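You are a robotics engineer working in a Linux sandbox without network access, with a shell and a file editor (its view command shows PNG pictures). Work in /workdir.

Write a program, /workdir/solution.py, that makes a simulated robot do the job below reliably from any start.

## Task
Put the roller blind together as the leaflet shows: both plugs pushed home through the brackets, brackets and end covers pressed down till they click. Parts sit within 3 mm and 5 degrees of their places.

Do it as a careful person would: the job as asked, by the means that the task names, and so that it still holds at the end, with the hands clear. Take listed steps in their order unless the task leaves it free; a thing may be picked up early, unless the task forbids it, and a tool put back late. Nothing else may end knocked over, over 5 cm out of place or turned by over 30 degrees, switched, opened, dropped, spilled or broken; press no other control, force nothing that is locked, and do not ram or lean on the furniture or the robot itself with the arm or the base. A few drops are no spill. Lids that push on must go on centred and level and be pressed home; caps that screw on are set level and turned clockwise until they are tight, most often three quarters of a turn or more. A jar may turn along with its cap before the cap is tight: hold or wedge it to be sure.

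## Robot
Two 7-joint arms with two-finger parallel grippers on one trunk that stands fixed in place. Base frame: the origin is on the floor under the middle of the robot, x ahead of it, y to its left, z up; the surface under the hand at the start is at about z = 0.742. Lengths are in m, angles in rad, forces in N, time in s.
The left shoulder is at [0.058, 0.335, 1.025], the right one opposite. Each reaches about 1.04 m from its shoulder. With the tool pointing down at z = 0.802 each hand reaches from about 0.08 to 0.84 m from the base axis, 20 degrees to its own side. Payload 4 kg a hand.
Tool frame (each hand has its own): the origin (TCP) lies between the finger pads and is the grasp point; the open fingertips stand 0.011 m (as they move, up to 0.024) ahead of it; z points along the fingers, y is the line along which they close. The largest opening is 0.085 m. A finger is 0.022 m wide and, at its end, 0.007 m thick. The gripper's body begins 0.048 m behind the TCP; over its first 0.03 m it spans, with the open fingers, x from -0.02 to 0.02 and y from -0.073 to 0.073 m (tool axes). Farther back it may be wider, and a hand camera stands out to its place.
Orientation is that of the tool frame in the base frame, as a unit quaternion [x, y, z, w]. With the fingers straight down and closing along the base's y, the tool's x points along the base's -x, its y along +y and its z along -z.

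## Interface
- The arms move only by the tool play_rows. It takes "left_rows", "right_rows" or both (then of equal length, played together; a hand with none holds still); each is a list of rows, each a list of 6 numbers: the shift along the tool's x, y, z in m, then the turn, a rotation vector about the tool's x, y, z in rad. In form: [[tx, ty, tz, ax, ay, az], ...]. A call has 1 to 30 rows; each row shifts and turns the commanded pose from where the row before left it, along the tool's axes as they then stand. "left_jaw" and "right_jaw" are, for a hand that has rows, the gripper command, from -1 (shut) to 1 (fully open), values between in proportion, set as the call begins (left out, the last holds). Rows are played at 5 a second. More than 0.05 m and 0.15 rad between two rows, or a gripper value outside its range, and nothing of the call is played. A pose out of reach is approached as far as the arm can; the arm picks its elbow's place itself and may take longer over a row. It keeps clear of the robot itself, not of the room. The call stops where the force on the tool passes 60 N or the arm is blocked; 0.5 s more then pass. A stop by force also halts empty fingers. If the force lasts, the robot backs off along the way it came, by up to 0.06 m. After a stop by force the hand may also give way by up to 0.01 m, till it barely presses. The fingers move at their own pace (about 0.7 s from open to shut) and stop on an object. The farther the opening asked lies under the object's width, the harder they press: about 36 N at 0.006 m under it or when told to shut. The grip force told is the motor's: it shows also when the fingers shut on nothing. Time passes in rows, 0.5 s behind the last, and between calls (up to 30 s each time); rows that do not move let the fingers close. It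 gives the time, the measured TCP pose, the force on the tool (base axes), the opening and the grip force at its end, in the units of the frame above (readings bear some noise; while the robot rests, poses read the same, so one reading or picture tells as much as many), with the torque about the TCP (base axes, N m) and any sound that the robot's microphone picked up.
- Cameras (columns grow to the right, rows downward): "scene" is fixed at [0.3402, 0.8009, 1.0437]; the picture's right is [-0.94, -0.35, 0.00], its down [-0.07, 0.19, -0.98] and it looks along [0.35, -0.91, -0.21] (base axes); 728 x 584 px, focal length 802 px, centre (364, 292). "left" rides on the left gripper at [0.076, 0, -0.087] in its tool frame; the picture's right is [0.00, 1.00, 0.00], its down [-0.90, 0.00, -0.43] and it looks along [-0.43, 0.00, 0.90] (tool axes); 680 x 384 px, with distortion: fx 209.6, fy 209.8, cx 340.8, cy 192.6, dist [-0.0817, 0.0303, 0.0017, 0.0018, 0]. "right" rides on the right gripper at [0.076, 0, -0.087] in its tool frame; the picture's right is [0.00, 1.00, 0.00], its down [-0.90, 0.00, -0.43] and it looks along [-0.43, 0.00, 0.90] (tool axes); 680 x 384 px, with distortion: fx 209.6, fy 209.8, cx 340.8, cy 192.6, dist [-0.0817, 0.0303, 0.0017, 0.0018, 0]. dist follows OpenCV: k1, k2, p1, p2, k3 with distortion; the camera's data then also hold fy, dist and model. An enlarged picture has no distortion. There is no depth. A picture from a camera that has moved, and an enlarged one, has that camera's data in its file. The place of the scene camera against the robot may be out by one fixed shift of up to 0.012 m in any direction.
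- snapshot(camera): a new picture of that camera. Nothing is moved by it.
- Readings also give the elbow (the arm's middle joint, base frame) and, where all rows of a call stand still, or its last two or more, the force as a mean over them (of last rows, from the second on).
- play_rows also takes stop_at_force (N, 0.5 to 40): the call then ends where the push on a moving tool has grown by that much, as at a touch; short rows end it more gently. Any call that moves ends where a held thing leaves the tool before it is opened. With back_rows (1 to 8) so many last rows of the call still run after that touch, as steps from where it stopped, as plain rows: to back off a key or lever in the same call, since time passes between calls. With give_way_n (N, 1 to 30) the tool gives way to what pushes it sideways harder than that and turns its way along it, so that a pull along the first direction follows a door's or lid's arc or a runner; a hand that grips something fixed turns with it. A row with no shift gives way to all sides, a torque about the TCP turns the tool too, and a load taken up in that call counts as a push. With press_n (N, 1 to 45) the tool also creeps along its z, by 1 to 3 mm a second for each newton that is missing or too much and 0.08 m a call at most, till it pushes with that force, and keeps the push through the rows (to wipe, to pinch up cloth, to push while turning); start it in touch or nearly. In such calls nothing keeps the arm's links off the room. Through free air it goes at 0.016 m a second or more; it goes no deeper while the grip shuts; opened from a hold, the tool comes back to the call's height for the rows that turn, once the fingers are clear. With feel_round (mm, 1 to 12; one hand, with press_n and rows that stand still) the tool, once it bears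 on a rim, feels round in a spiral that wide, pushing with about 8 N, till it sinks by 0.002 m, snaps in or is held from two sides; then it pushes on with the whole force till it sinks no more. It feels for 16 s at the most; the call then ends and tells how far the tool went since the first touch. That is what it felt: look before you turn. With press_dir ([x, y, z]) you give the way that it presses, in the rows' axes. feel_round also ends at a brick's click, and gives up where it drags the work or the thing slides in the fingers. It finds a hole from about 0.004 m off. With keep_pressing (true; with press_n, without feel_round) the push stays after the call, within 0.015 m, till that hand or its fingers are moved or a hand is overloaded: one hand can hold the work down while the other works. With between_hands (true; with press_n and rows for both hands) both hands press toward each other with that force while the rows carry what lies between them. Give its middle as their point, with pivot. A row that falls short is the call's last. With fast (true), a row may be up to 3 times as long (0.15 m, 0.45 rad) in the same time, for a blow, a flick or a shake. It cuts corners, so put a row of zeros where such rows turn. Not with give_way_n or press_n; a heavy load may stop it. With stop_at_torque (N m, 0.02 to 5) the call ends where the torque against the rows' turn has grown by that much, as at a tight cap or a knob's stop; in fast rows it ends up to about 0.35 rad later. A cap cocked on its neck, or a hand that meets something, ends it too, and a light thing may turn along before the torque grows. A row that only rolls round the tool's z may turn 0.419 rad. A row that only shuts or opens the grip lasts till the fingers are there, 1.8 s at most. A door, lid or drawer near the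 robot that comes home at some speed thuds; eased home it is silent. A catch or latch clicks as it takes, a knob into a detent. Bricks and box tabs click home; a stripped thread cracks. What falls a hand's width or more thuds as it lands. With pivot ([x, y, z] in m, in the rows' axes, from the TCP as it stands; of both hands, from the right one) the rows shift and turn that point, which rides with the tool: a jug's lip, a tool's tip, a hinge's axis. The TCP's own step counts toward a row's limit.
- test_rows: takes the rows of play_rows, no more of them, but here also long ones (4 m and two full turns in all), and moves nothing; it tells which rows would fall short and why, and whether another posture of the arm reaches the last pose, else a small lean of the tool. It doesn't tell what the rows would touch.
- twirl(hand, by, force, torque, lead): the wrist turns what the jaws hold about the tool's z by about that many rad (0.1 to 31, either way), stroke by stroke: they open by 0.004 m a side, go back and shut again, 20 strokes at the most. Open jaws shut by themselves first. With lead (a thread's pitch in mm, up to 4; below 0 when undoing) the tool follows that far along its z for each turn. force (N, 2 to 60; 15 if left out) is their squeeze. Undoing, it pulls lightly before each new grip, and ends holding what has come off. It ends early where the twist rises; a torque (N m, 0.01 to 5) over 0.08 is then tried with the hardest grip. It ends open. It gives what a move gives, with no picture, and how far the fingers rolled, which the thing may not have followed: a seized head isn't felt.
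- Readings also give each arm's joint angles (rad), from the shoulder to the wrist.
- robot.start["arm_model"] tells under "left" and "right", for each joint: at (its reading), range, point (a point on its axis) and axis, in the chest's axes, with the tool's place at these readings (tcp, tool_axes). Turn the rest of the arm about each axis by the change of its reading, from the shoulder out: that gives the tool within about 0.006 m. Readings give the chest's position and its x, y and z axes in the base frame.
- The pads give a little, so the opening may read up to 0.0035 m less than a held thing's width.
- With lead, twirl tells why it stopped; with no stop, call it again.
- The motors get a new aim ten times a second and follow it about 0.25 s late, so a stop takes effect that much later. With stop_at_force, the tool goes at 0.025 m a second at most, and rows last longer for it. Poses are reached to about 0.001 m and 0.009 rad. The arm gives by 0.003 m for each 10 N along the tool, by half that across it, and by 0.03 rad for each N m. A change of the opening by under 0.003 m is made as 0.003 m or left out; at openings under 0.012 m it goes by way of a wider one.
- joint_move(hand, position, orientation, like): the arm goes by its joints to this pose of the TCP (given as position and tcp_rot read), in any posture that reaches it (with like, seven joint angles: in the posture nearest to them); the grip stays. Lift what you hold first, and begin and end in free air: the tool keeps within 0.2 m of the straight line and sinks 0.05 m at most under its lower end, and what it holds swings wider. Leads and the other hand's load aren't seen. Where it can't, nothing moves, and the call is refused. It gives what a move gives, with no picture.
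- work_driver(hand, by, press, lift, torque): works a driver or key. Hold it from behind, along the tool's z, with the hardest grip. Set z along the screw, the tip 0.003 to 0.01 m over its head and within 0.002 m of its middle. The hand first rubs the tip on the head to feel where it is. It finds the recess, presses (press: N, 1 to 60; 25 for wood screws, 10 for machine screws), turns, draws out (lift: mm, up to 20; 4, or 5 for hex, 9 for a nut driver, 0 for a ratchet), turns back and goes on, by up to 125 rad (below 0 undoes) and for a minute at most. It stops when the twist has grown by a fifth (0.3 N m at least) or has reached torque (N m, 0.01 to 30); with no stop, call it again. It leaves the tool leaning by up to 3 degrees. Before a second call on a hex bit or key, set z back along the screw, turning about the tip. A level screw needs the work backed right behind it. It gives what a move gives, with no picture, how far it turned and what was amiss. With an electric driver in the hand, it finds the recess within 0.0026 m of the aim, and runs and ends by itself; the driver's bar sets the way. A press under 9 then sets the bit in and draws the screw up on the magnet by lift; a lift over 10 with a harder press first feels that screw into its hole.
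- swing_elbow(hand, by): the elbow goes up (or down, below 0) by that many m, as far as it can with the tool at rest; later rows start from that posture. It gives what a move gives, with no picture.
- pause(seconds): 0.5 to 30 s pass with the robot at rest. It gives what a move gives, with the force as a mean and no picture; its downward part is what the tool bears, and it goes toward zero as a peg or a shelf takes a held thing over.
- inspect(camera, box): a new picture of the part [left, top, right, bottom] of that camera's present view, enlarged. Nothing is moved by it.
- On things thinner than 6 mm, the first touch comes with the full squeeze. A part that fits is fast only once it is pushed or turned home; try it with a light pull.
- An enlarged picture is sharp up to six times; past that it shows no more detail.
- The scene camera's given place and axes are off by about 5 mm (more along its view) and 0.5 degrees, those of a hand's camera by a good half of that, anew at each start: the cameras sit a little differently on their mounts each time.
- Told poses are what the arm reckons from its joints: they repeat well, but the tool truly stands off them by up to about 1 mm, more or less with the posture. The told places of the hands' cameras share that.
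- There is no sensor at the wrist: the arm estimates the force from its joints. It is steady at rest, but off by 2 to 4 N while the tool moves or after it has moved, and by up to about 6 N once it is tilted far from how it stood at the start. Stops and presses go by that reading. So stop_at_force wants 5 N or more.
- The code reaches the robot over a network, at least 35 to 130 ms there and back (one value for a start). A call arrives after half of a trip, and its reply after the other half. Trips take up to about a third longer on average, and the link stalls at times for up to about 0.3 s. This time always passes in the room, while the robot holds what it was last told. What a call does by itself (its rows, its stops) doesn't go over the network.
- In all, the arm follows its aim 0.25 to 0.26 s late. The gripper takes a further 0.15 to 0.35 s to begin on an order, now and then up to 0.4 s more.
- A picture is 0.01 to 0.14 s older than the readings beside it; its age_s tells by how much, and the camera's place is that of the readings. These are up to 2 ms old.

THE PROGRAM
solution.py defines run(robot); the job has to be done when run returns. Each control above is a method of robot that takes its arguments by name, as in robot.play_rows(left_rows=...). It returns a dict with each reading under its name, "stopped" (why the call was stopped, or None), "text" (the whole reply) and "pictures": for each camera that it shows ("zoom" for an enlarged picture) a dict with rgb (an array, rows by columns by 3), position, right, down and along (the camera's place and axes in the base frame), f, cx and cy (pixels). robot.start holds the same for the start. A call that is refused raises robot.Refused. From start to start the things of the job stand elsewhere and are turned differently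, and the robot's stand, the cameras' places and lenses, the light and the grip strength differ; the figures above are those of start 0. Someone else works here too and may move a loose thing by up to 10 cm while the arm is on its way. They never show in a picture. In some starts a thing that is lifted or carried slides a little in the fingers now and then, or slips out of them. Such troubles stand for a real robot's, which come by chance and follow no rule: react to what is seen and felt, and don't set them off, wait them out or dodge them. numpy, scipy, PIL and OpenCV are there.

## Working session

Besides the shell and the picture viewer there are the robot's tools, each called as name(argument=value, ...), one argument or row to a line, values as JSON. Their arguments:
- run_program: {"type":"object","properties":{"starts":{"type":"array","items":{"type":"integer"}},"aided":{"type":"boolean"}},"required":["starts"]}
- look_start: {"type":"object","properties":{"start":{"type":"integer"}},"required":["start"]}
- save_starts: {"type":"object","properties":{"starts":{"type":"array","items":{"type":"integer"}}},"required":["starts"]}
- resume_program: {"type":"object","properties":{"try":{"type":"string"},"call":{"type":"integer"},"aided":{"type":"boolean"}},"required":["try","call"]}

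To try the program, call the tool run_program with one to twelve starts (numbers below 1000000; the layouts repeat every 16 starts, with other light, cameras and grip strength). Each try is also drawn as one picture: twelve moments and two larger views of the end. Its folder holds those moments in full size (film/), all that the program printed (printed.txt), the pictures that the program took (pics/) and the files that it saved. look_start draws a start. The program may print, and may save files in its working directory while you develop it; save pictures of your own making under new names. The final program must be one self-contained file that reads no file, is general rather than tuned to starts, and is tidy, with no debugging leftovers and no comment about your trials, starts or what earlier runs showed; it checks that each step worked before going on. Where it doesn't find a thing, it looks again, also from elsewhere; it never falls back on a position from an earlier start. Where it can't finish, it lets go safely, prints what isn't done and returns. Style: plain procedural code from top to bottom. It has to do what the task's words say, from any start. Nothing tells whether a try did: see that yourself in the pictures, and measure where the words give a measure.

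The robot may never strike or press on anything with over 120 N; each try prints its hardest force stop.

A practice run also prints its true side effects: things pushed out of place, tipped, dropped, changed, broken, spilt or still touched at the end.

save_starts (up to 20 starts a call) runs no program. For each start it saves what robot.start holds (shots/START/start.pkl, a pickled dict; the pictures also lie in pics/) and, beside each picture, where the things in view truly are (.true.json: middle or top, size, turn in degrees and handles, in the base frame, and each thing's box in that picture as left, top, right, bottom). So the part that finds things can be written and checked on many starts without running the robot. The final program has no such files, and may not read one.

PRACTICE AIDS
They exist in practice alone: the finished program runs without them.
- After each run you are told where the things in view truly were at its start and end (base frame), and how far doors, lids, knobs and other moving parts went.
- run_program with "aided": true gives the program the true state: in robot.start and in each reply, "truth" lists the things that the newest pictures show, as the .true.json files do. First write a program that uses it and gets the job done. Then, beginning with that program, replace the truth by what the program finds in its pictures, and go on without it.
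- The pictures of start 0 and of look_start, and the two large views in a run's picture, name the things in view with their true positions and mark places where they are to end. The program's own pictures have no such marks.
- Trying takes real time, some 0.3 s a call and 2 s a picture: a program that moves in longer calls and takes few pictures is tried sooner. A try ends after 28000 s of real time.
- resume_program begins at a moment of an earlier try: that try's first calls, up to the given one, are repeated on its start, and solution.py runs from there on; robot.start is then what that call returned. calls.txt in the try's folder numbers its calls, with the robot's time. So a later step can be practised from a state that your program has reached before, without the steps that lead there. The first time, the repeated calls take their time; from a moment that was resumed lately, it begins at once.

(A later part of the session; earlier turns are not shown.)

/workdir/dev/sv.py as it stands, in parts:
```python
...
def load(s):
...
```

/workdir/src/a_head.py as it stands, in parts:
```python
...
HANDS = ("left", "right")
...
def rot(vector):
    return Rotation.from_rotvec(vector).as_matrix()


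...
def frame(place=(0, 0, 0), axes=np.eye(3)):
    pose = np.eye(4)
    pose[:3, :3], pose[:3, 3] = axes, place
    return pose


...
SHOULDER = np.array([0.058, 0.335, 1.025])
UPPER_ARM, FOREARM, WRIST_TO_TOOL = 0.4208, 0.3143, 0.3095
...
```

```bash
cd /workdir && cat dev/t6.py dev/sv.py dev/dbg.py dev/e3.py dev/e2.py dev/vis.py dev/lay.py
```

```text
exec(open('/workdir/dev/sv.py').read())
import time
gt=pickle.load(open('/workdir/dev/gt.pkl','rb'))
names={'rail':'blind rail','bracket':'blind bracket','roller':'blind roller','cover':'end cover'}
state.table_colour={}
def report(name,res,P,k):
    f=res[0][0].form; mid=(f.points.max(0)+f.points.min(0))/2
    rows=[]
    for b,sc in res: b.cc=colour_contrast(k,b,views)
    for b,sc in sorted(res,key=lambda r:-r[0].share*r[0].cc):
        c=apply(b.pose,mid)
        if any(np.linalg.norm(c-r[0])<.025 for r in rows): continue
        rows.append((c,b.share,b.cc,sc,np.linalg.norm(P-c,axis=1).min()<.013))
    n=2 if name in('bracket','cover') else 1
    good=[r for r in rows if r[4]]; bad=[r for r in rows if not r[4]]
    return '%s %s|%s'%(name[:4]+('' if len(good)==n else ' MISSING'),','.join('%.0f*%.0f'%(100*r[1],100*r[2]) for r in good),','.join('%.0f*%.0f%s'%(100*r[1],100*r[2],r[0][:2] if name=='bracket' else '') for r in bad[:1]))
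for s in map(int,sys.argv[1:]):
    views,truth=load(s); state.mount = {h: np.eye(4) for h in HANDS}
    T=[t for t in truth if t['name']=='blind rail'][0]
    state.table=0.742; t0=time.time()
    for v in views: add_edge_maps(v)
    map_table(views)
    k=KINDS['rail']
    c=candidates(k,k.rests[0],views,4,False)
    res=[(fit([body(RAIL,p,[.02,.02,.015,.001,.001,.1])],views,12*MM),sc) for p,sc in c]
    line=[report('rail',res,np.array([T['centre']]),k)]
    state.mount=gt[s]['mount']; state.table=gt[s]['table']
    for v in views: v.shift=np.eye(4)
    map_table(views)
    rail=gt[s]['poses']['rail'][0][0]; q=np.abs(apply(inv(rail),np.dstack([MAP,MAP[...,0]*0+state.table])))
    region=state.islands&~((q[...,0]<.21)&(q[...,1]<.042))
    for name,k in list(KINDS.items())[1:]:
      res=[]
      for way in k.rests[:2 if name=='cover' else 1]:
        for v in views: v.shift=np.eye(4)
        c=candidates(k,way,views,10 if name in('bracket','cover') else 5,k.radius<.1)
        res+=[(fit([body(way.form,p,np.array(ON_TABLE)*[1,1,2,1,1,1])],views,(4 if k.radius<.1 else 10)*MM),sc) for p,sc in c]
      line.append(report(name,res,np.array([t['centre'] for t in truth if t['name']==names.get(name,name)]),k))
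    print(s,'%.0fs'%(time.time()-t0),'  '.join(line),flush=True)
exec(open('/workdir/dev/vis.py').read())
import os
def load(s):
    f = sorted(glob.glob('/workdir/runs/00[89]_start%d/survey.pkl' % s))[-1]
    d = pickle.load(open(f, 'rb'))
    views = []; truth = {}
    for v, t in d['log'] + [(None, d['truth'])]:
        for q in t or []: truth[(q['name'], tuple(np.round(q['centre'], 2)))] = q
        if v is None: continue
        v = Record(**v); v.image = v.image.astype(np.float32); v.shift = np.eye(4); views.append(v)
    d0 = os.path.dirname(f); zs = sorted(glob.glob(d0 + '/pics/*zoom.png'))
    state.lens = {h: dict(rgb=cv2.imread(d0 + '/pics/000_%s.png' % h)) for h in HANDS}
    for v, z in zip(views, zs):
        v.image = make_view(v.hand, dict(rgb=cv2.imread(z)[:, :, ::-1], right=X, down=Y, along=Z, position=X, f=1, cx=0, cy=0), []).image
    return views, list(truth.values())
STARTS = list(range(16)) + [21, 36]

import pickle
np.set_printoptions(suppress=True, precision=2, linewidth=200)
_n = [0]
def show(T): return '%s %s' % (np.round(T[:3, 3] * 1e3, 2), np.round(Rotation.from_matrix(T[:3, :3]).as_euler('ZYX', degrees=True), 2))
def dd(A, B): return '%s %s' % (np.round((A[:3, 3] - B[:3, 3]) * 1e3, 2), np.round(np.degrees(rotvec(A[:3, :3] @ B[:3, :3].T)), 2))
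def to_bgr(view):
    l, b, r = np.moveaxis(view.image, 2, 0); b = b / 3; r = r / 2
    m = l - b / 3
    return np.clip(np.exp(np.dstack([m + b, m - r / 2, m + r / 2])) - 12, 0, 255).astype(np.uint8)
def dump(tag, view, items):
    im = to_bgr(view); im = np.clip(im * (130 / max(im.mean(), 60)), 0, 255).astype(np.uint8).copy()
    for form, pose in items:
        e = outline(form, pose, view)
        for w, rim in zip(e.where, e.rim):
            cv2.circle(im, (int(w[0] * 16), int(w[1] * 16)), 12, (0, 0, 255) if rim else (0, 255, 255), -1, cv2.LINE_AA, 4)
    _n[0] += 1
    cv2.putText(im, '%d %s' % (_n[0], tag), (4, 14), 0, 0.5, (255, 255, 255))
    cv2.imwrite('dbg_%03d_%s.jpg' % (_n[0], tag.replace(' ', '_')), im)
def told(tag, hand, r, goal=None):
    extra = [l for l in r['text'].split('\n') if not l.startswith(('left_', 'right_', 'chest', 'time', 'left joints', 'right joints'))]
    print(tag, 't', r['time'], 'at', dd(tool(hand), goal) if goal is not None else show(tool(hand)), 'F', force(hand), 'gap', gap(hand), extra)
def run(robot):
    state.robot = robot; state.reading = robot.start; state.mount = {h: np.eye(4) for h in HANDS}; state.lens = robot.start['pictures']
    state.aim = {h: tool(h) for h in HANDS}
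    log = []
    orig = robot.inspect
    for x in (0.34, 0.52, 0.70):
        for hand, y in (('left', 0.35), ('right', -0.09))[::-1]:
            p = np.array([x, y, 0.742])
            joint_move(hand, viewpoint(p, upright(0, 0.2), 0.36))
        for hand, y in (('left', 0.35), ('right', -0.09)):
            p = np.array([x, y, 0.742])
            v = look(hand, p, 0.16)
            v.image = v.image.astype(np.float16)
            log.append((v.__dict__, state.last.get('truth')))
    pickle.dump(dict(log=log, truth=robot.start['truth']), open('survey.pkl', 'wb'))
    print('t', state.reading['time'])
def truth(name):
    return [t for t in state.robot.start['truth'] if t['name'] == name]
TABLE = np.array([5 * MM] * 3 + [0.05 * DEG, 0.05 * DEG, 3 * DEG])
def best_tool(hand, poses):
    return min(poses, key=lambda p: posture(hand, p)[1])
FLIP = frame(axes=rot(np.pi * Z))
def run(robot):
    state.robot = robot; state.reading = robot.start; state.mount = {h: np.eye(4) for h in HANDS}; state.lens = robot.start['pictures']
    state.aim = {h: tool(h) for h in HANDS}
    t = truth('blind rail')[0]
    rail = frame(np.array(t['centre']) + [0, 0, 0.003], rot(t['yaw'] * DEG * Z))
    joint_move('right', frame([0.4, -0.3, 1.0], upright(0, 0.15))); joint_move('left', frame([0.4, 0.3, 1.0], upright(0, 0.15)))
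    for hand, s in (('right', 1), ('left', -1)):
        views = []
        joint_move(hand, viewpoint(apply(rail, [s * 0.08, 0, 0]), upright(0, 0.15), 0.33)); views.append(look(hand, rail[:3, 3], 0.14))
        end = apply(rail, [s * 0.17, 0, 0])
        for yaw, lean, toward in ((0, 0.1, 0), (1.7, 0.25, -1.5), (-1.7, 0.25, 1.5), (3.0 * -s * 0.8, 0.35, 0)):
            joint_move(hand, viewpoint(end, upright(yaw, lean, toward), 0.2)); views.append(look(hand, end, 0.045))
        r = fit(RAIL, rail, views[:1], TABLE * 2, start=5 * MM)
        for st in (5, 2): r = fit(RAIL, r.pose, views, TABLE, start=st * MM, calibrate=True)
        print(hand, show(r.pose), r.share, show(state.mount[hand]))
        for v in views: dump('cal', v, [(RAIL, r.pose)])
        joint_move(hand, frame([0.4, -s * 0.35, 1.0], upright(0, 0.15)))
    rail = r.pose
    hand = 'left'
    for t, s in zip(sorted(truth('blind bracket'), key=lambda t: -t['centre'][1]), (-1, 1)):
        B = frame(np.array(t['centre']) - [0, 0, 0.0172], rot(t['yaw'] * DEG * Z))
        lean = 20 * DEG if s < 0 else 30 * DEG
        # grasp in the bracket's axes: closing along x
        z = np.array([0, np.sin(lean), -np.cos(lean)])
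        G = frame(np.array([0, 0, 0.038]) - 0.003 * z, np.c_[np.cross(-X, z), -X, z])
        print('posture', posture(hand, B @ G)[1], (B @ G)[:3, 0])
        back = lambda T, d: T @ frame([0, 0, -d])
        play(hand, [STILL], opening=0.03)
        joint_move(hand, shifted(B @ G, [-0.02, 0, 0.09]))
        v = look(hand, apply(B, [0, 0, 0.02]), 0.05)
        r = fit(BRACKET, B, [v], TABLE * [1, 1, 0.1, 10, 10, 1], start=2 * MM); B = r.pose
        print('bracket', show(B), r.share, r.doubt * 1e3); dump('bracket', v, [(BRACKET, B)])
        glide(hand, back(B @ G, 0.04)); told('down', hand, glide(hand, B @ G, 0.01), B @ G)
        told('grip', hand, play(hand, [STILL], opening=0), B @ G)
        held = inv(tool(hand)) @ B
        told('lift', hand, glide(hand, shifted(B @ G, 0.09 * Z), 0.015))
        seat = rail @ frame([s * 0.1746, 0, 0])
        HELD = np.array([2 * MM, 0.5 * MM, 2 * MM, 0.3 * DEG, 3 * DEG, 0.3 * DEG])
        joint_move(hand, shifted(seat @ inv(held), 0.1 * Z))
        glide(hand, shifted(seat @ inv(held), 0.016 * Z))
        for k in range(2):
            v = look(hand, apply(seat, [0, 0, 0.015]), 0.042)
            r = fit(BRACKET, tool(hand) @ held, [v], HELD, tool(hand)[:3, :3], start=1.5 * MM)
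            print('in hand', dd(inv(tool(hand)) @ r.pose, held), r.share, r.doubt * 1e3); held = inv(tool(hand)) @ r.pose
            v.hiders.append((BRACKET.solids, r.pose, 1 * MM))
            q = fit(RAIL, rail, [v], TABLE * [1, 1, 0.1, 1, 1, 0.1], start=2 * MM)
            print('rail', dd(q.pose @ frame([s * 0.1746, 0, 0]), seat), q.share); seat = q.pose @ frame([s * 0.1746, 0, 0])
            dump('rail', v, [(RAIL, q.pose)]); v.hiders.pop(); dump('held', v, [(BRACKET, r.pose)])
            goal = seat @ inv(held)
            told('over', hand, glide(hand, shifted(goal, 0.012 * Z)), goal)
        down = (tool(hand)[:3, :3].T @ -Z).tolist()
        told('touch', hand, glide(hand, shifted(goal, -0.002 * Z), 0.001, stop_at_force=6), goal)
        told('feel', hand, play(hand, [STILL] * 5, press_n=15, press_dir=down, feel_round=3), goal)
        for f in (25, 35, 45, 2):
            told('press %d' % f, hand, play(hand, [STILL] * 8, press_n=f, press_dir=down), goal)
        told('open', hand, play(hand, [STILL], opening=0.03), goal)
        told('up', hand, glide(hand, shifted(tool(hand), 0.09 * Z)), goal)
        joint_move(hand, viewpoint(seat[:3, 3], upright(-s * 1.2, 0.3, 0), 0.2)); v = look(hand, apply(seat, [0, 0, 0.02]), 0.045)
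        r = fit(BRACKET, seat, [v], TABLE * [1, 1, 1, 20, 20, 1]); v.hiders.append((BRACKET.solids, r.pose, 1 * MM)); q = fit(RAIL, rail, [v], TABLE); v.hiders.pop()
        print('seated', show(inv(q.pose) @ r.pose), r.share); dump('seated', v, [(BRACKET, r.pose)])
        glide(hand, shifted(tool(hand), 0.06 * Z))
    print('MOUNT', {h: state.mount[h].round(6).tolist() for h in HANDS})
import sys, pickle, glob, json
sys.path.insert(0, '/workdir/dev')
from mont import mont
for f in sorted(glob.glob('/workdir/src/[a-y]_*.py')): exec(compile(open(f).read(), f, 'exec'))
if 'state' not in globals():
    state = Record(); PIXEL_MIDDLE = 0.5
state.mount = {h: np.eye(4) for h in HANDS}
np.set_printoptions(suppress=True, precision=2, linewidth=170)
def to_bgr(view):
    l, b, r = np.moveaxis(view.image, 2, 0); b = b / 3; r = r / 2
    m = l - b / 3
    return np.clip(np.exp(np.dstack([m + b, m - r / 2, m + r / 2])) - 12, 0, 255).astype(np.uint8)
def draw(view, items, gain=1.0):
    im = np.clip(to_bgr(view) * gain, 0, 255).astype(np.uint8).copy()
    for form, pose in items:
        e = outline(form, pose, view)
        for w, rim in zip(e.where, e.rim):
            cv2.circle(im, (int(w[0] * 16), int(w[1] * 16)), 16, (0, 0, 255) if rim else (0, 255, 255), -1, cv2.LINE_AA, 4)
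    return im
def show(T): return '%s %s' % (np.round(T[:3, 3] * 1e3, 2), np.round(Rotation.from_matrix(T[:3, :3]).as_euler('ZYX', degrees=True), 2))
def fit_dims(maker, dims, groups, spread, fixed={}, iters=5, tol=0.6 * MM, mounts=False):
    """groups: list of [pose, views]; the dims are shared"""
    names = list(dims); d = np.array([dims[k] for k in names], float)
    for it in range(iters):
        form = maker(**dict(zip(names, d)), **fixed)
        for g in groups: g[0] = fit(form, g[0], g[1], spread, start=tol, calibrate=mounts).pose
        dP = []
        for k in range(len(d)):
            e = d.copy(); e[k] += 1e-4
            dP.append((maker(**dict(zip(names, e)), **fixed).points - form.points) / 1e-4)
        n = len(d) + 6 * len(groups)
        H = np.diag(np.r_[np.full(len(d), 1 / 2.0 ** 2), np.tile(1 / np.square(spread), len(groups))]); b = np.zeros(n)
        for gi, (pose, views) in enumerate(groups):
            for v in views:
                e = find_edges(form, pose, v, tol)
                if e is None: continue
                cam = camera_of(v); arms = form.points[e.index] @ pose[:3, :3].T
                miss = np.sum(apply(inv(cam), arms + pose[:3, 3]) * e.planes, 1); pl = e.planes @ cam[:3, :3].T
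                J = np.zeros((len(miss), n))
                for k in range(len(d)): J[:, k] = np.sum(dP[k][e.index] @ pose[:3, :3].T * pl, 1)
                J[:, len(d) + 6 * gi:len(d) + 6 * gi + 6] = np.c_[pl, np.cross(arms, pl)]
                w = e.strength * e.lengths / (8 * MM) / e.noise ** 2 / (1 + (miss / tol) ** 2) ** 2
                H += J.T @ (J * w[:, None]); b += J.T @ (w * miss)
        d -= np.linalg.solve(H, b)[:len(d)]
    sd = np.sqrt(np.diag(np.linalg.inv(H)))
    print(' '.join('%s=%.2f(%.2f)' % (k, v, s) for k, v, s in zip(names, d, sd)))
    return maker(**dict(zip(names, d)), **fixed)
import json, glob, numpy as np, cv2
def things(s):
    out={}
    for f in sorted(glob.glob('/workdir/shots/%d/pics/*.true.json'%s)):
        d=json.load(open(f))
        for t in (d if isinstance(d,list) else d.get('things',d)):
            out[(t['name'],tuple(t['centre']))]=t
    return list(out.values())
if __name__=='__main__':
    import sys; sys.path.insert(0,'/workdir/dev')
    from mont import mont
    ims=[]
    for s in range(16):
        im=np.full((380,480,3),255,np.uint8)
        P=lambda p:(int(260-p[1]*400),int(440-p[0]*400))
        for t in things(s):
            c=np.array(t['centre'][:2]); a=np.radians(t['yaw']); R=np.array([[np.cos(a),-np.sin(a)],[np.sin(a),np.cos(a)]])
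            sz=t['size'][:2]
            if t['name']=='end cover' and t['tilt']>45: sz=[.051,.051]
            pts=[P(c+R@(np.array(k)*sz/2)) for k in [(1,1),(1,-1),(-1,-1),(-1,1)]]
            col={'spring plug':(0,140,255),'idle plug':(255,0,255),'end cover':(0,160,0),'blind roller':(255,0,0),'blind rail':(0,0,0),'blind bracket':(0,0,255)}.get(t['name'],(150,150,150))
            cv2.polylines(im,[np.array(pts)],True,col,1,cv2.LINE_AA)
            if 'plug' in t['name'] and 'rest' not in t['name']: cv2.line(im,P(c),P(c+R@[.05,0]),col,1)
            if t['name']=='end cover': cv2.putText(im,str(t['tilt']),P(c),0,.35,col)
        for y in (.335,-.335): cv2.circle(im,P((.058,y)),int(.72*400),(200,200,0),1)
        cv2.putText(im,str(s),(5,20),0,.7,(0,0,0)); cv2.rectangle(im,(0,0),(479,379),(0,0,0))
        ims.append(im)
    mont(ims,'/workdir/dev/m.png',4)
```

```bash
cd /workdir && sed -i '/region=state.islands/d' dev/t6.py && (python3 dev/t6.py 0 1 2 3 4 5 6 7 8 > /tmp/a.txt 2>&1 & python3 dev/t6.py 9 10 11 12 13 14 15 21 36 > /tmp/b.txt 2>&1; wait); cat /tmp/a.txt /tmp/b.txt; ls runs runs/007_start0 runs/007_start0/*|head -120
```

```text
0 19s rail 77*85|66*76  brac 83*62,82*59|50*78[ 0.69 -0.36]  roll 91*84|70*70  spri 76*92|46*52  idle 84*92|43*65  cove 90*93,89*73|52*50
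1 19s rail 79*61|52*72  brac 78*78,66*77|60*59[ 0.5  -0.33]  roll 90*87|68*74  spri 77*95|52*50  idle 81*92|51*50  cove 94*91,89*81|59*40
2 20s rail 76*79|59*64  brac 76*73,80*60|73*53[ 0.33 -0.28]  roll 91*64|69*35  spri 74*91|44*46  idle 81*86|61*66  cove 90*80,87*81|68*30
3 17s rail 71*70|46*76  brac 77*69,80*63|56*60[ 0.68 -0.27]  roll 92*89|75*77  spri 66*94|33*33  idle 82*68|47*66  cove 85*97,88*62|38*64
4 19s rail 75*50|60*42  brac 81*66,80*60|61*51[0.75 0.07]  roll 94*89|50*63  spri 79*91|29*38  idle 81*90|41*71  cove 88*90,91*81|54*47
5 17s rail 70*68|52*70  brac 82*77,78*67|45*79[0.83 0.3 ]  roll 92*67|65*52  spri 81*94|43*50  idle 80*86|55*56  cove 91*79,83*55|47*47
6 16s rail 77*89|63*81  brac 80*93,80*91|54*48[ 0.57 -0.38]  roll 92*87|65*70  spri 72*94|  idle 80*92|42*58  cove 74*98,86*81|44*49
7 17s rail 76*99|65*85  brac 77*81,77*71|32*68[ 0.49 -0.3 ]  roll 90*80|66*71  spri 74*95|27*33  idle 77*89|37*63  cove 84*97,90*88|67*52
8 20s rail 74*61|60*44  brac 79*70,64*75|48*72[ 0.53 -0.22]  roll 91*85|80*75  spri 64*94|  idle 80*91|39*63  cove 88*95,93*78|57*60
9 19s rail 67*84|48*71  brac 68*77,63*63|61*64[ 0.53 -0.1 ]  roll 92*89|69*75  spri 74*92|57*54  idle 76*81|49*42  cove 89*93,92*85|57*33
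10 21s rail 86*67|63*72  brac 77*95,75*78|69*67[0.74 0.38]  roll 90*69|67*55  spri 81*92|36*39  idle 85*92|56*59  cove 88*87,87*73|43*66
11 19s rail 71*78|61*66  brac 84*82,77*69|45*80[ 0.5  -0.32]  roll 90*86|79*41  spri 89*98|51*50  idle 80*90|43*42  cove 87*85,83*69|53*42
12 16s rail 71*96|59*83  brac 78*77,72*82|60*66[ 0.71 -0.33]  roll 91*88|70*68  spri 60*93|50*46  idle 83*86|44*76  cove 95*96,93*83|52*62
13 16s rail 74*97|58*74  brac 80*73,78*65|45*74[ 0.69 -0.35]  roll 91*85|65*68  spri 78*94|36*53  idle 77*91|40*65  cove 89*85,80*70|54*56
14 17s rail 73*85|61*81  brac 70*73,73*70|49*82[ 0.36 -0.03]  roll 91*86|72*67  spri 71*97|48*38  idle 81*88|44*57  cove 83*97,92*75|39*51
15 21s rail 81*88|57*74  brac 66*89,76*76|49*73[0.55 0.38]  roll 91*89|72*74  spri 79*98|36*30  idle 74*89|37*60  cove 92*95,92*85|47*49
21 19s rail 75*71|59*41  brac 73*80,68*63|53*64[0.82 0.3 ]  roll 83*60|70*46  spri 69*82|  idle 79*93|58*18  cove 89*96,78*89|44*56
36 21s rail 74*97|60*86  brac 80*54,72*58|67*36[0.75 0.05]  roll 94*83|50*35  spri 76*91|42*49  idle 83*88|47*61  cove 88*83,89*73|53*53
runs/007_start0/calls.txt
runs/007_start0/dbg_001_cal.jpg
runs/007_start0/dbg_002_cal.jpg
runs/007_start0/dbg_003_cal.jpg
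runs/007_start0/dbg_004_cal.jpg
runs/007_start0/dbg_005_cal.jpg
runs/007_start0/dbg_006_cal.jpg
runs/007_start0/dbg_007_cal.jpg
runs/007_start0/dbg_008_cal.jpg
runs/007_start0/dbg_009_cal.jpg
runs/007_start0/dbg_010_cal.jpg
runs/007_start0/dbg_011_bracket.jpg
runs/007_start0/dbg_012_rail.jpg
runs/007_start0/dbg_013_held.jpg
runs/007_start0/dbg_014_rail.jpg
runs/007_start0/dbg_015_held.jpg
runs/007_start0/dbg_016_seated.jpg
runs/007_start0/dbg_017_bracket.jpg
runs/007_start0/dbg_018_rail.jpg
runs/007_start0/dbg_019_held.jpg
runs/007_start0/dbg_020_rail.jpg
runs/007_start0/dbg_021_held.jpg
runs/007_start0/dbg_022_seated.jpg
runs/007_start0/film.png
runs/007_start0/printed.txt
runs/007_start0/solution.py

runs:
002_start0
003_start0
004_start0
005_start0
006_start7
007_start0
008_start0
008_start1
008_start10
008_start11
008_start2
008_start3
008_start4
008_start5
008_start6
008_start7
008_start8
008_start9
009_start12
009_start13
009_start14
009_start15
009_start21
009_start36

runs/007_start0:
calls.txt
dbg_001_cal.jpg
dbg_002_cal.jpg
dbg_003_cal.jpg
dbg_004_cal.jpg
dbg_005_cal.jpg
dbg_006_cal.jpg
dbg_007_cal.jpg
dbg_008_cal.jpg
dbg_009_cal.jpg
dbg_010_cal.jpg
dbg_011_bracket.jpg
dbg_012_rail.jpg
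dbg_013_held.jpg
dbg_014_rail.jpg
dbg_015_held.jpg
dbg_016_seated.jpg
dbg_017_bracket.jpg
dbg_018_rail.jpg
dbg_019_held.jpg
dbg_020_rail.jpg
dbg_021_held.jpg
dbg_022_seated.jpg
film
film.png
pics
printed.txt
solution.py

runs/007_start0/film:
00_0s.png
01_18s.png
02_30s.png
03_51s.png
04_62s.png
05_83s.png
06_100s.png
07_114s.png
08_128s.png
09_158s.png
10_191s.png
11_210s.png

runs/007_start0/pics:
000_left.json
000_left.png
000_right.json
000_right.png
000_scene.json
000_scene.png
006_zoom.json
006_zoom.png
009_zoom.json
009_zoom.png
012_zoom.json
012_zoom.png
015_zoom.json
015_zoom.png
017_zoom.json
017_zoom.png
021_zoom.json
021_zoom.png
024_zoom.json
024_zoom.png
027_zoom.json
027_zoom.png
```

View /workdir/start0/pics/000_scene.png

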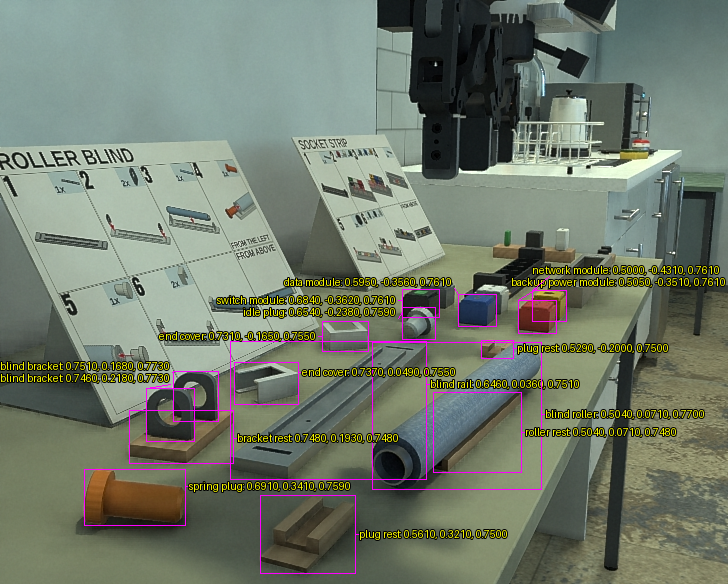

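View /workdir/start0/pics/000_left.png

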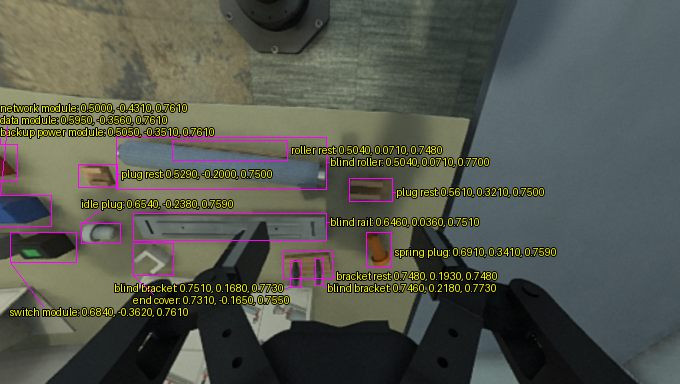

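```bash
cd /workdir && ls pics start0 start0/pics; ls runs/002_start0/pics runs/003_start0/pics runs/004_start0/pics | head -70; cat runs/007_start0/printed.txt | cut -c1-260; cat dev/mont.py
```

```text
pics:

start0:
pics

start0/pics:
000_left.json
000_left.png
000_right.json
000_right.png
000_scene.json
000_scene.png
runs/002_start0/pics:
000_left.json
000_left.png
000_right.json
000_right.png
000_scene.json
000_scene.png
001_zoom.json
001_zoom.png
004_left.json
004_left.png
005_zoom.json
005_zoom.png
006_zoom.json
006_zoom.png
007_zoom.json
007_zoom.png
008_zoom.json
008_zoom.png

runs/003_start0/pics:
000_left.json
000_left.png
000_right.json
000_right.png
000_scene.json
000_scene.png
003_left.json
003_left.png
004_zoom.json
004_zoom.png
005_zoom.json
005_zoom.png
006_zoom.json
006_zoom.png
007_zoom.json
007_zoom.png
008_zoom.json
008_zoom.png
009_zoom.json
009_zoom.png
010_zoom.json
010_zoom.png
011_zoom.json
011_zoom.png

runs/004_start0/pics:
000_left.json
000_left.png
000_right.json
000_right.png
000_scene.json
000_scene.png
003_zoom.json
003_zoom.png
006_zoom.json
006_zoom.png
008_zoom.json
008_zoom.png
011_zoom.json
011_zoom.png
013_zoom.json
013_zoom.png
015_zoom.json
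015_zoom.png
018_zoom.json
018_zoom.png
020_zoom.json
020_zoom.png
024_zoom.json
right [645.93  35.97 753.86] [-90.43   0.02  -0.01] 0.9187760513212919 [ 1.47  2.25 -3.96] [ 0.23 -0.17  0.03]
left [647.2   35.08 753.31] [-89.93   0.11   0.01] 0.9116424890079335 [ 1.03  1.64 -1.65] [-0.2   0.03  0.11]
posture 0.2203565261438255 [-0.93 -0.1  -0.34]
bracket [746.08 217.17 755.68] [-83.83  -0.22   0.06] 0.9329054580155459 [0.39 0.07 0.45 2.28 8.44 2.82]
down t 103.3 at [-0.1   0.49 -0.1 ] [-0.14 -0.01 -0.18] F [-0.4 -1.   0.3] gap 0.0299 []
grip t 104.5 at [-0.1   0.49  0.1 ] [-0.14 -0.01 -0.18] F [-0.3 -0.9  0.5] gap 0.0061 []
lift t 106.4 at [744.4 217.3 887.3] [-173.88   20.06 -179.62] F [ 0.3 -0.5 -1.5] gap 0.0061 []
in hand [0.6  0.71 0.96] [ 0.47 -0.38 -0.1 ] 0.7676518321455169 [ 0.76  0.15  1.52  3.69 40.54  4.8 ]
rail [1.06 0.26 0.07] [-0.01 -0.02  0.18] 0.8626678830646616
over t 110.6 at [-0.08  0.1  12.47] [ 0.02 -0.17 -0.05] F [0.2 0.2 1.2] gap 0.0061 []
in hand [ 0.27 -0.44 -0.05] [ 0.06  0.51 -0.1 ] 0.8572493014733029 [ 0.68  0.14  0.73  3.48 41.09  4.86]
rail [-0.02 -0.34  0.06] [ 0.   -0.    0.01] 0.8599819817428835
over t 111.7 at [-0.06  0.17 12.37] [-0.08  0.34  0.01] F [0.3 0.1 1.2] gap 0.0061 []
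touch t 114.1 at [ 0.34 -0.23  8.37] [ 0.15 -0.13  0.05] F [0.9 0.  0.7] gap 0.0061 ["stopped in row 9 (left hand): the force on the tool changed by as much as was asked; the commanded pose now lies on the row's line, as far along as the tool got"]
feel t 119.3 at [-2.46  2.37  0.47] [-0.4  -0.35 -0.16] F [ 0.4 -0.9  1.2] gap 0.0061 ['the left tool went since the first touch: [-0.0028, 0.0025, -0.008]', 'heard: snap', 'stopped in row 5 (left hand): it sank and bears again, or is held from two sides; the 
press 25 t 121.4 at [-0.56  1.97  0.07] [-0.49 -1.28 -0.3 ] F [-8.8  1.3 24.4] gap 0.0061 []
press 35 t 123.6 at [ 1.24  1.87 -0.73] [-0.6  -1.99 -0.32] F [-12.4   2.6  34.9] gap 0.0061 []
press 45 t 125.8 at [  3.84   1.67 -14.63] [-0.37 -1.99 -0.28] F [-12.1   4.7  45.3] gap 0.0061 []
press 2 t 127.9 at [ -0.96   1.97 -14.23] [-0.57 -0.83  0.15] F [ 3.2 -0.4  3.3] gap 0.0061 []
open t 129.3 at [ -2.86   3.27 -15.13] [-0.13 -0.01 -0.35] F [-0.1  1.6  3.1] gap 0.0299 []
up t 130.6 at [-2.16  2.87 74.97] [-0.24 -0.24 -0.37] F [ 0.4 -0.4 -2. ] gap 0.0299 []
seated [-174.58   -0.88    3.25] [ 0.48 -0.4  -0.1 ] 0.8043197550310565
posture 0.2393349304432057 [-0.86 -0.09 -0.5 ]
bracket [750.92 166.99 755.83] [-83.88  -0.29  -0.01] 0.9320314943963219 [0.43 0.07 0.43 2.32 8.58 2.7 ]
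down t 160.8 at [0.09 0.17 0.18] [0.18 0.08 0.03] F [0.  0.6 0.3] gap 0.0299 []
grip t 162.2 at [0.09 0.17 0.18] [0.18 0.08 0.03] F [0.2 0.7 0.4] gap 0.0061 []
lift t 163.8 at [749.1 167.5 872.5] [-173.8    29.93 -179.88] F [-0.1  0.6 -0.5] gap 0.0 ['stopped in row 6 (left hand): the held thing left the tool; the commanded pose is now the measured one']
in hand [-0.46  0.76 -0.22] [0.03 0.38 0.09] 0.24333212394201242 [ 0.79  0.17  1.84  4.56 44.35  5.04]
rail [-3.98  1.68  0.76] [-0.04 -0.01  0.33] 0.9281906130404002
over t 168.4 at [ 0.13  0.39 12.71] [ 0.23  0.06 -0.03] F [ 0.6 -1.5  0.1] gap 0.0 []
in hand [ 2.2  -0.31  0.58] [ 0.   -0.19 -0.05] 0.38139514419224774 [ 0.58  0.15  1.77  4.56 43.71  4.98]
rail [ 1.45 -0.36 -0.95] [ 0.02  0.01 -0.02] 0.8277159964943267
over t 169.5 at [-0.07  0.17 12.05] [ 0.3  -0.03  0.06] F [0.4 1.  0.3] gap 0.0 []
touch t 173.2 at [-0.67 -0.33 -2.65] [ 0.19 -0.14  0.03] F [-0.4 -0.7  0.5] gap 0.0 []
feel t 191.0 at [  1.73  -0.23 -13.75] [-0.14 -0.36  1.25] F [-1.2  4.   7.1] gap 0.0 ['the left tool went since the first touch: [0.0025, -0.0001, -0.0001]']
press 25 t 193.1 at [  3.23  -5.13 -14.05] [-0.73 -1.31 -0.1 ] F [-5.2  4.5 25.3] gap 0.0 []
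press 35 t 195.3 at [  3.23  -5.23 -14.25] [-0.87 -1.45 -0.02] F [-9.8  8.3 34.8] gap 0.0 []
press 45 t 197.9 at [  8.93 -11.13 -14.45] [-2.14 -2.65 -0.12] F [-0.7  0.4  2.2] gap 0.0 ['stops so far: 1', 'stopped in row 8 (left hand): the arm was blocked; the commanded pose is now the measured one']
press 2 t 200.1 at [  9.13 -11.53 -14.15] [-1.92 -2.76 -0.07] F [-0.6  0.5  2.9] gap 0.0 ['stops so far: 1']
open t 201.3 at [  8.83 -12.23 -13.85] [-2.   -2.76 -0.21] F [-0.1  0.6  1.8] gap 0.0299 ['stops so far: 1']
up t 202.6 at [  9.03 -11.33  74.15] [-2.03 -2.76 -0.1 ] F [0.6 0.7 0. ] gap 0.0299 ['stops so far: 1']
seated [172.15  -1.33   1.58] [-0.31  1.31 -0.01] 0.3644780891230404
MOUNT {'left': [[0.999994, 0.003429, 0.000492, 0.001026], [-0.003428, 0.999992, -0.001861, 0.001645], [-0.000498, 0.001859, 0.999998, -0.001653], [0.0, 0.0, 0.0, 1.0]], 'right': [[1.0, 0.0, 0.0, 0.0], [0.0, 1.0, -0.0, 0.0], [0.0, -0.0, 1.0, 0.0], [0.0, 0.0, 0.
import sys, glob, cv2, numpy as np
def mont(files, out, cols=2, rot=False, scale=1.0):
    ims=[cv2.imread(f) if isinstance(f,str) else f for f in files]
    if rot: ims=[i[::-1,::-1] for i in ims]
    if scale!=1: ims=[cv2.resize(i,None,fx=scale,fy=scale,interpolation=cv2.INTER_AREA if scale<1 else cv2.INTER_CUBIC) for i in ims]
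    h=max(i.shape[0] for i in ims); w=max(i.shape[1] for i in ims)
    rows=(len(ims)+cols-1)//cols
    M=np.zeros((rows*h,cols*w,3),np.uint8)
    for k,i in enumerate(ims):
        M[k//cols*h:k//cols*h+i.shape[0],k%cols*w:k%cols*w+i.shape[1]]=i
    cv2.imwrite(out,M)
if __name__=='__main__':
    a=sys.argv[1:]
    rot='-r' in a
    if rot: a.remove('-r')
    sc=1.0
    if '-s' in a:
        i=a.index('-s'); sc=float(a[i+1]); del a[i:i+2]
    mont(a[2:],a[0],int(a[1]),rot,sc)
```

```bash
cd /workdir && python3 dev/mont.py dev/m.png 2 runs/002_start0/pics/00[1568]_zoom.png runs/002_start0/pics/007_zoom.png runs/003_start0/pics/004_zoom.png; python3 dev/mont.py dev/m1.png 3 -s 0.75 runs/007_start0/dbg_01[1-7]*.jpg runs/007_start0/dbg_019*.jpg runs/007_start0/dbg_022*.jpg
```

```text
(no output)
```

View /workdir/dev/m.png

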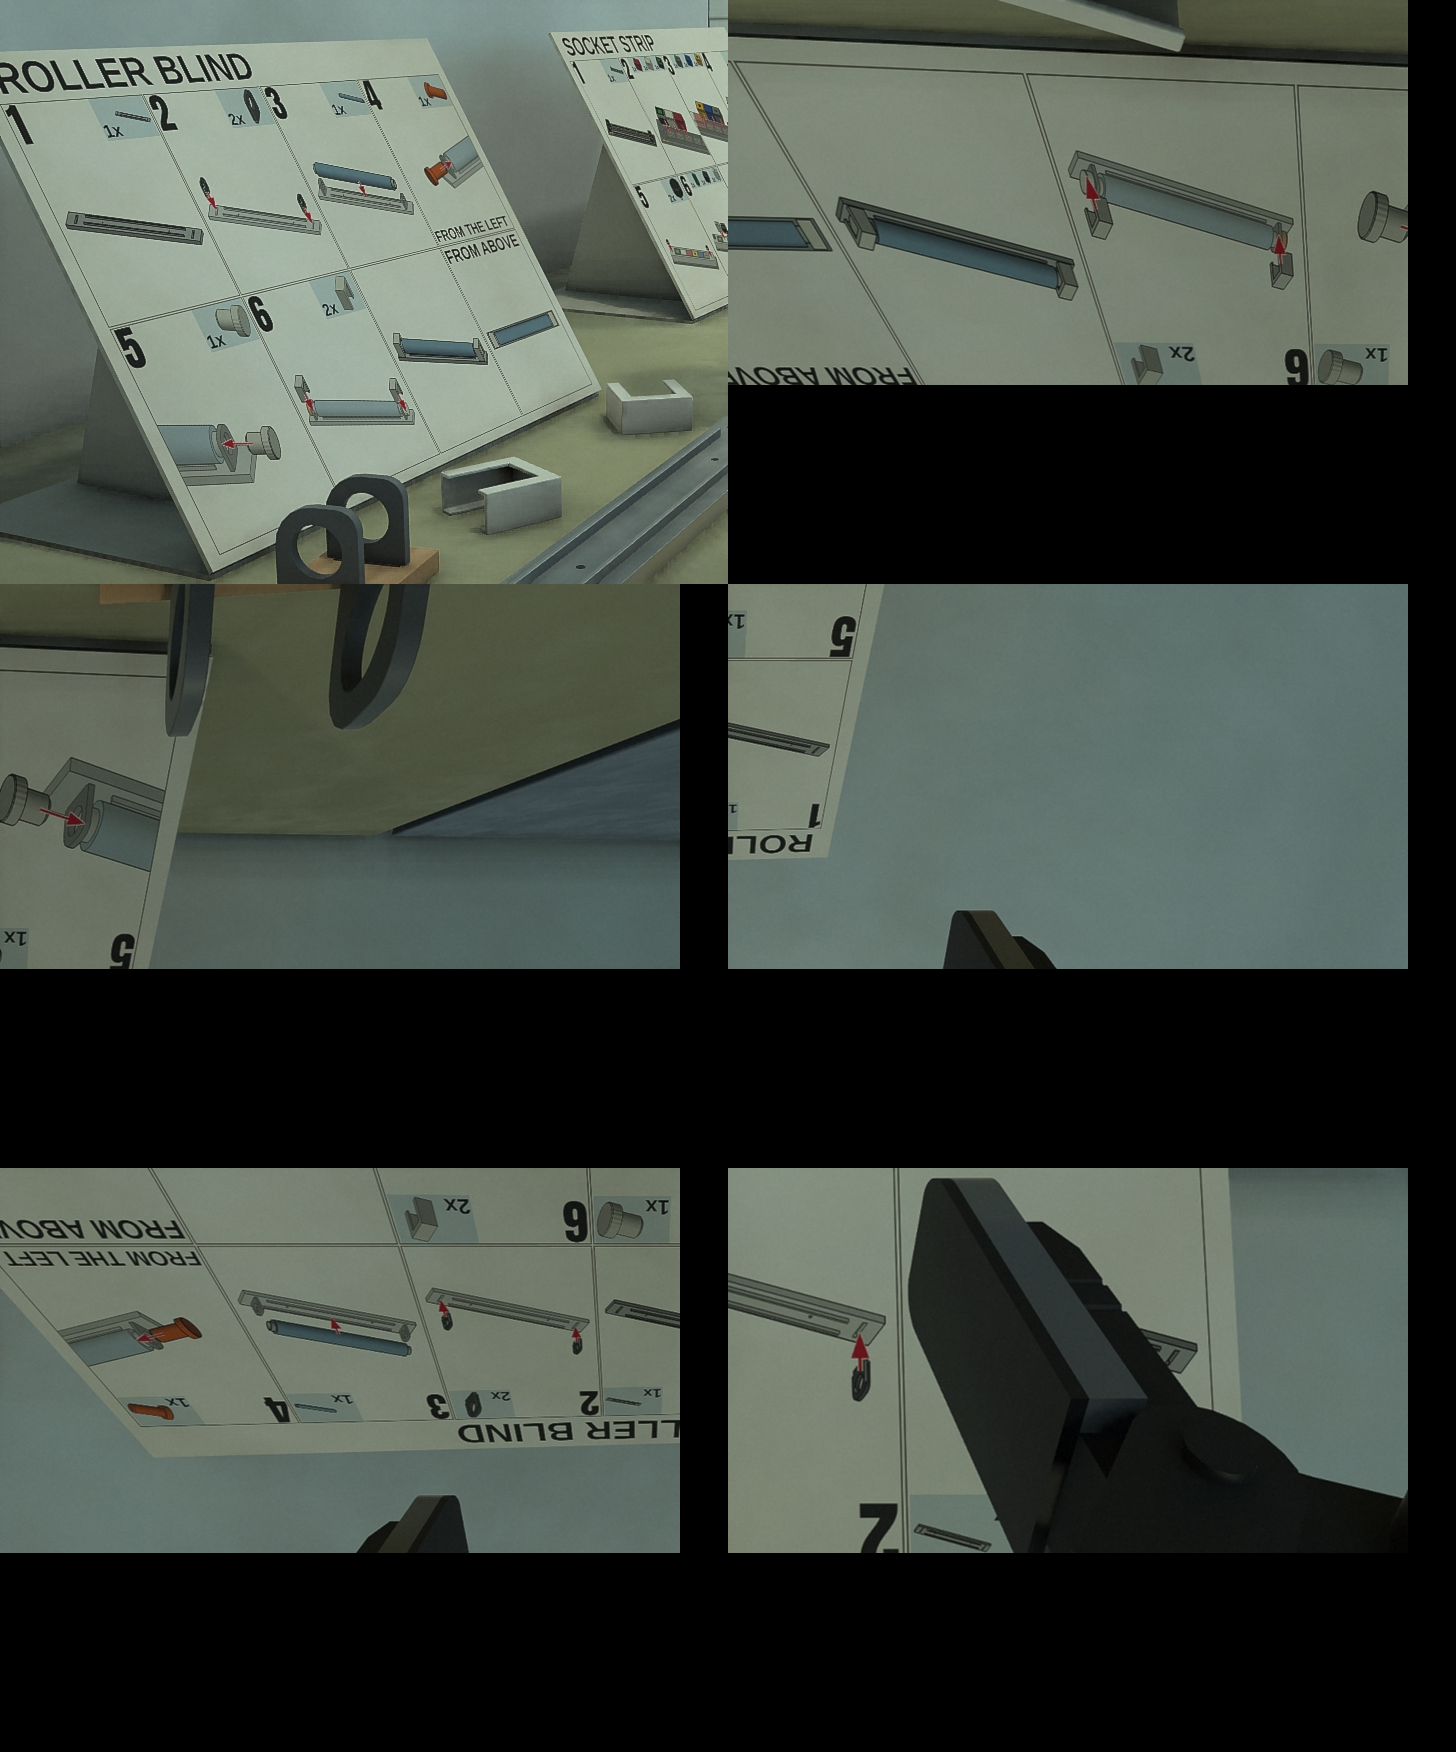

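View /workdir/dev/m1.png

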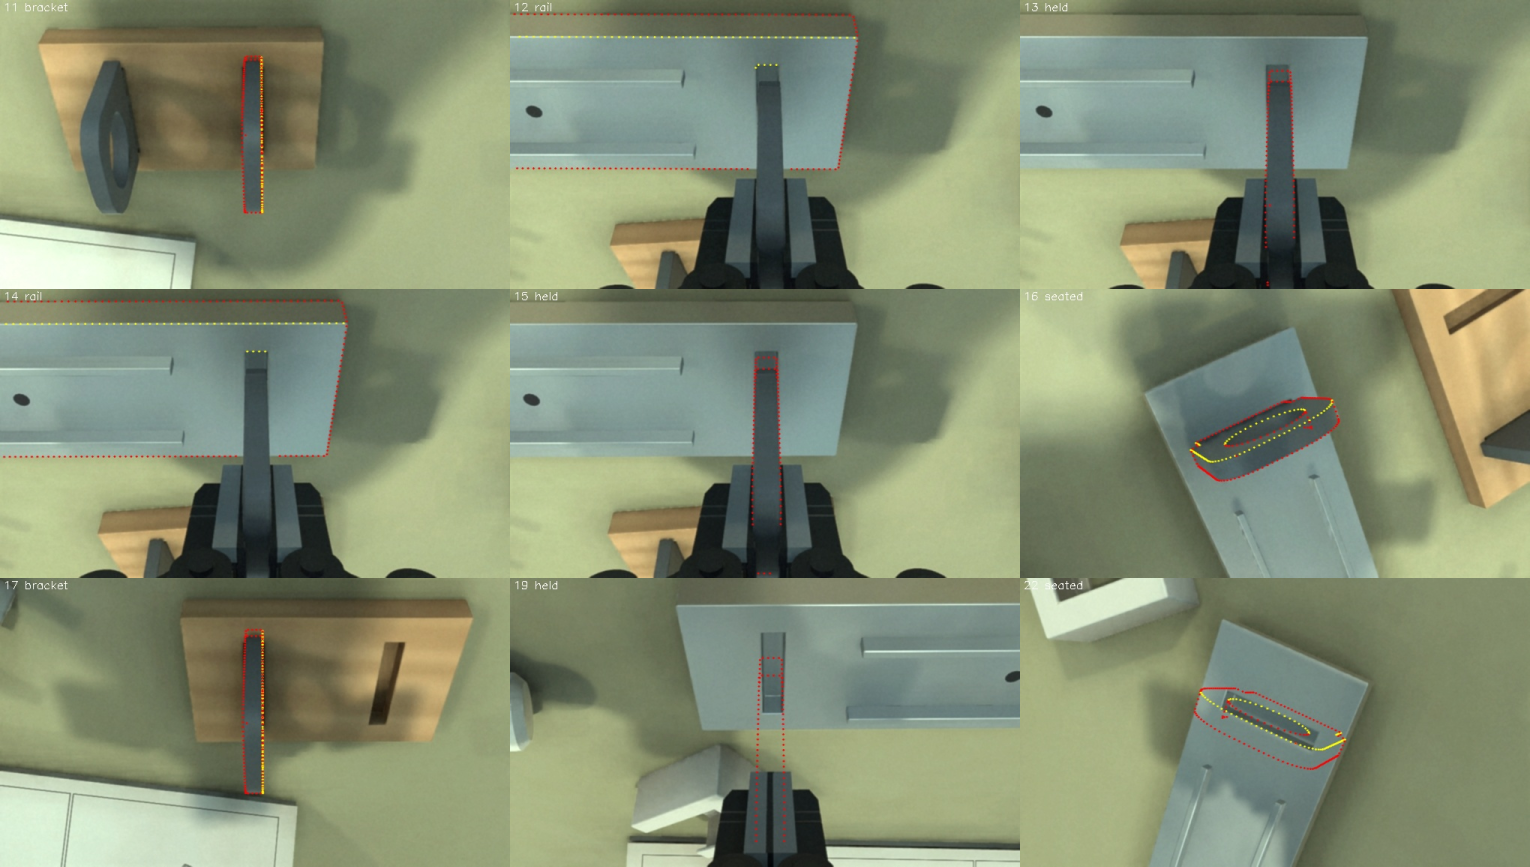

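```bash
cd /workdir && cat > /tmp/k.py <<'E'
exec(open('/workdir/dev/vis.py').read())
d=pickle.load(open('/workdir/shots/0/start.pkl','rb'))
print([k for k in d])
def arm_at(hand, joints):
    side = 1 if hand == "left" else -1
    angles = np.multiply(joints, [-side, 1, side, 1, side, 1, side])
    upper = Rotation.from_euler("ZYZ", angles[:3]).as_matrix()
    fore = upper @ rot(angles[3] * Y)
    axes = fore @ Rotation.from_euler("ZYZ", angles[4:]).as_matrix() @ np.diag([-1., -1, 1])
    places = SHOULDER*[1,side,1] + np.cumsum([UPPER_ARM*upper[:,2], FOREARM*fore[:,2], WRIST_TO_TOOL*axes[:,2]], axis=0)
    return places, frame(places[2], axes)
for h in HANDS:
    k=[k for k in d if k.startswith(h) and 'joint' in k][0]
    p,T=arm_at(h,d[k]); print(k,p.round(3).tolist(),d[h+'_position'],d[h+'_elbow'],Rotation.from_matrix(T[:3,:3]).as_quat())
print(d['truth'][:2] if 'truth' in d else '')
E
python3 /tmp/k.py; sed -n 1,12p runs/007_start0/calls.txt | cut -c1-200; python3 dev/mont.py dev/m.png 2 runs/007_start0/film/0[57]_*.png
```

```text
['stopped', 'text', 'time', 'left_position', 'left_tcp_rot', 'left_contact_force', 'left_wrist_torque', 'left_finger_gap', 'left_grip_force', 'left_joint angles', 'left_elbow', 'right_position', 'right_tcp_rot', 'right_contact_force', 'right_wrist_torque', 'right_finger_gap', 'right_grip_force', 'right_joint angles', 'right_elbow', 'chest position', 'chest axes', 'pictures', 'arm_model']
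left_joint angles [[0.201, 0.379, 1.418], [0.479, 0.271, 1.32], [0.48, 0.271, 1.01]] [0.4742, 0.2657, 1.0124] [0.198, 0.38, 1.4191] [0. 1. 0. 0.]
right_joint angles [[0.291, -0.317, 1.375], [0.533, -0.128, 1.306], [0.533, -0.128, 0.996]] [0.5288, -0.1249, 0.9993] [0.291, -0.319, 1.3761] [-0.  1. -0.  0.]

1 8.8 s joint_move
2 18.4 s joint_move
3 23.0 s joint_move
4 23.1 s inspect
5 24.9 s joint_move
6 24.9 s inspect
7 30.3 s joint_move
8 30.3 s inspect
9 40.1 s joint_move
10 40.1 s inspect
11 42.8 s joint_move
12 42.9 s inspect
```

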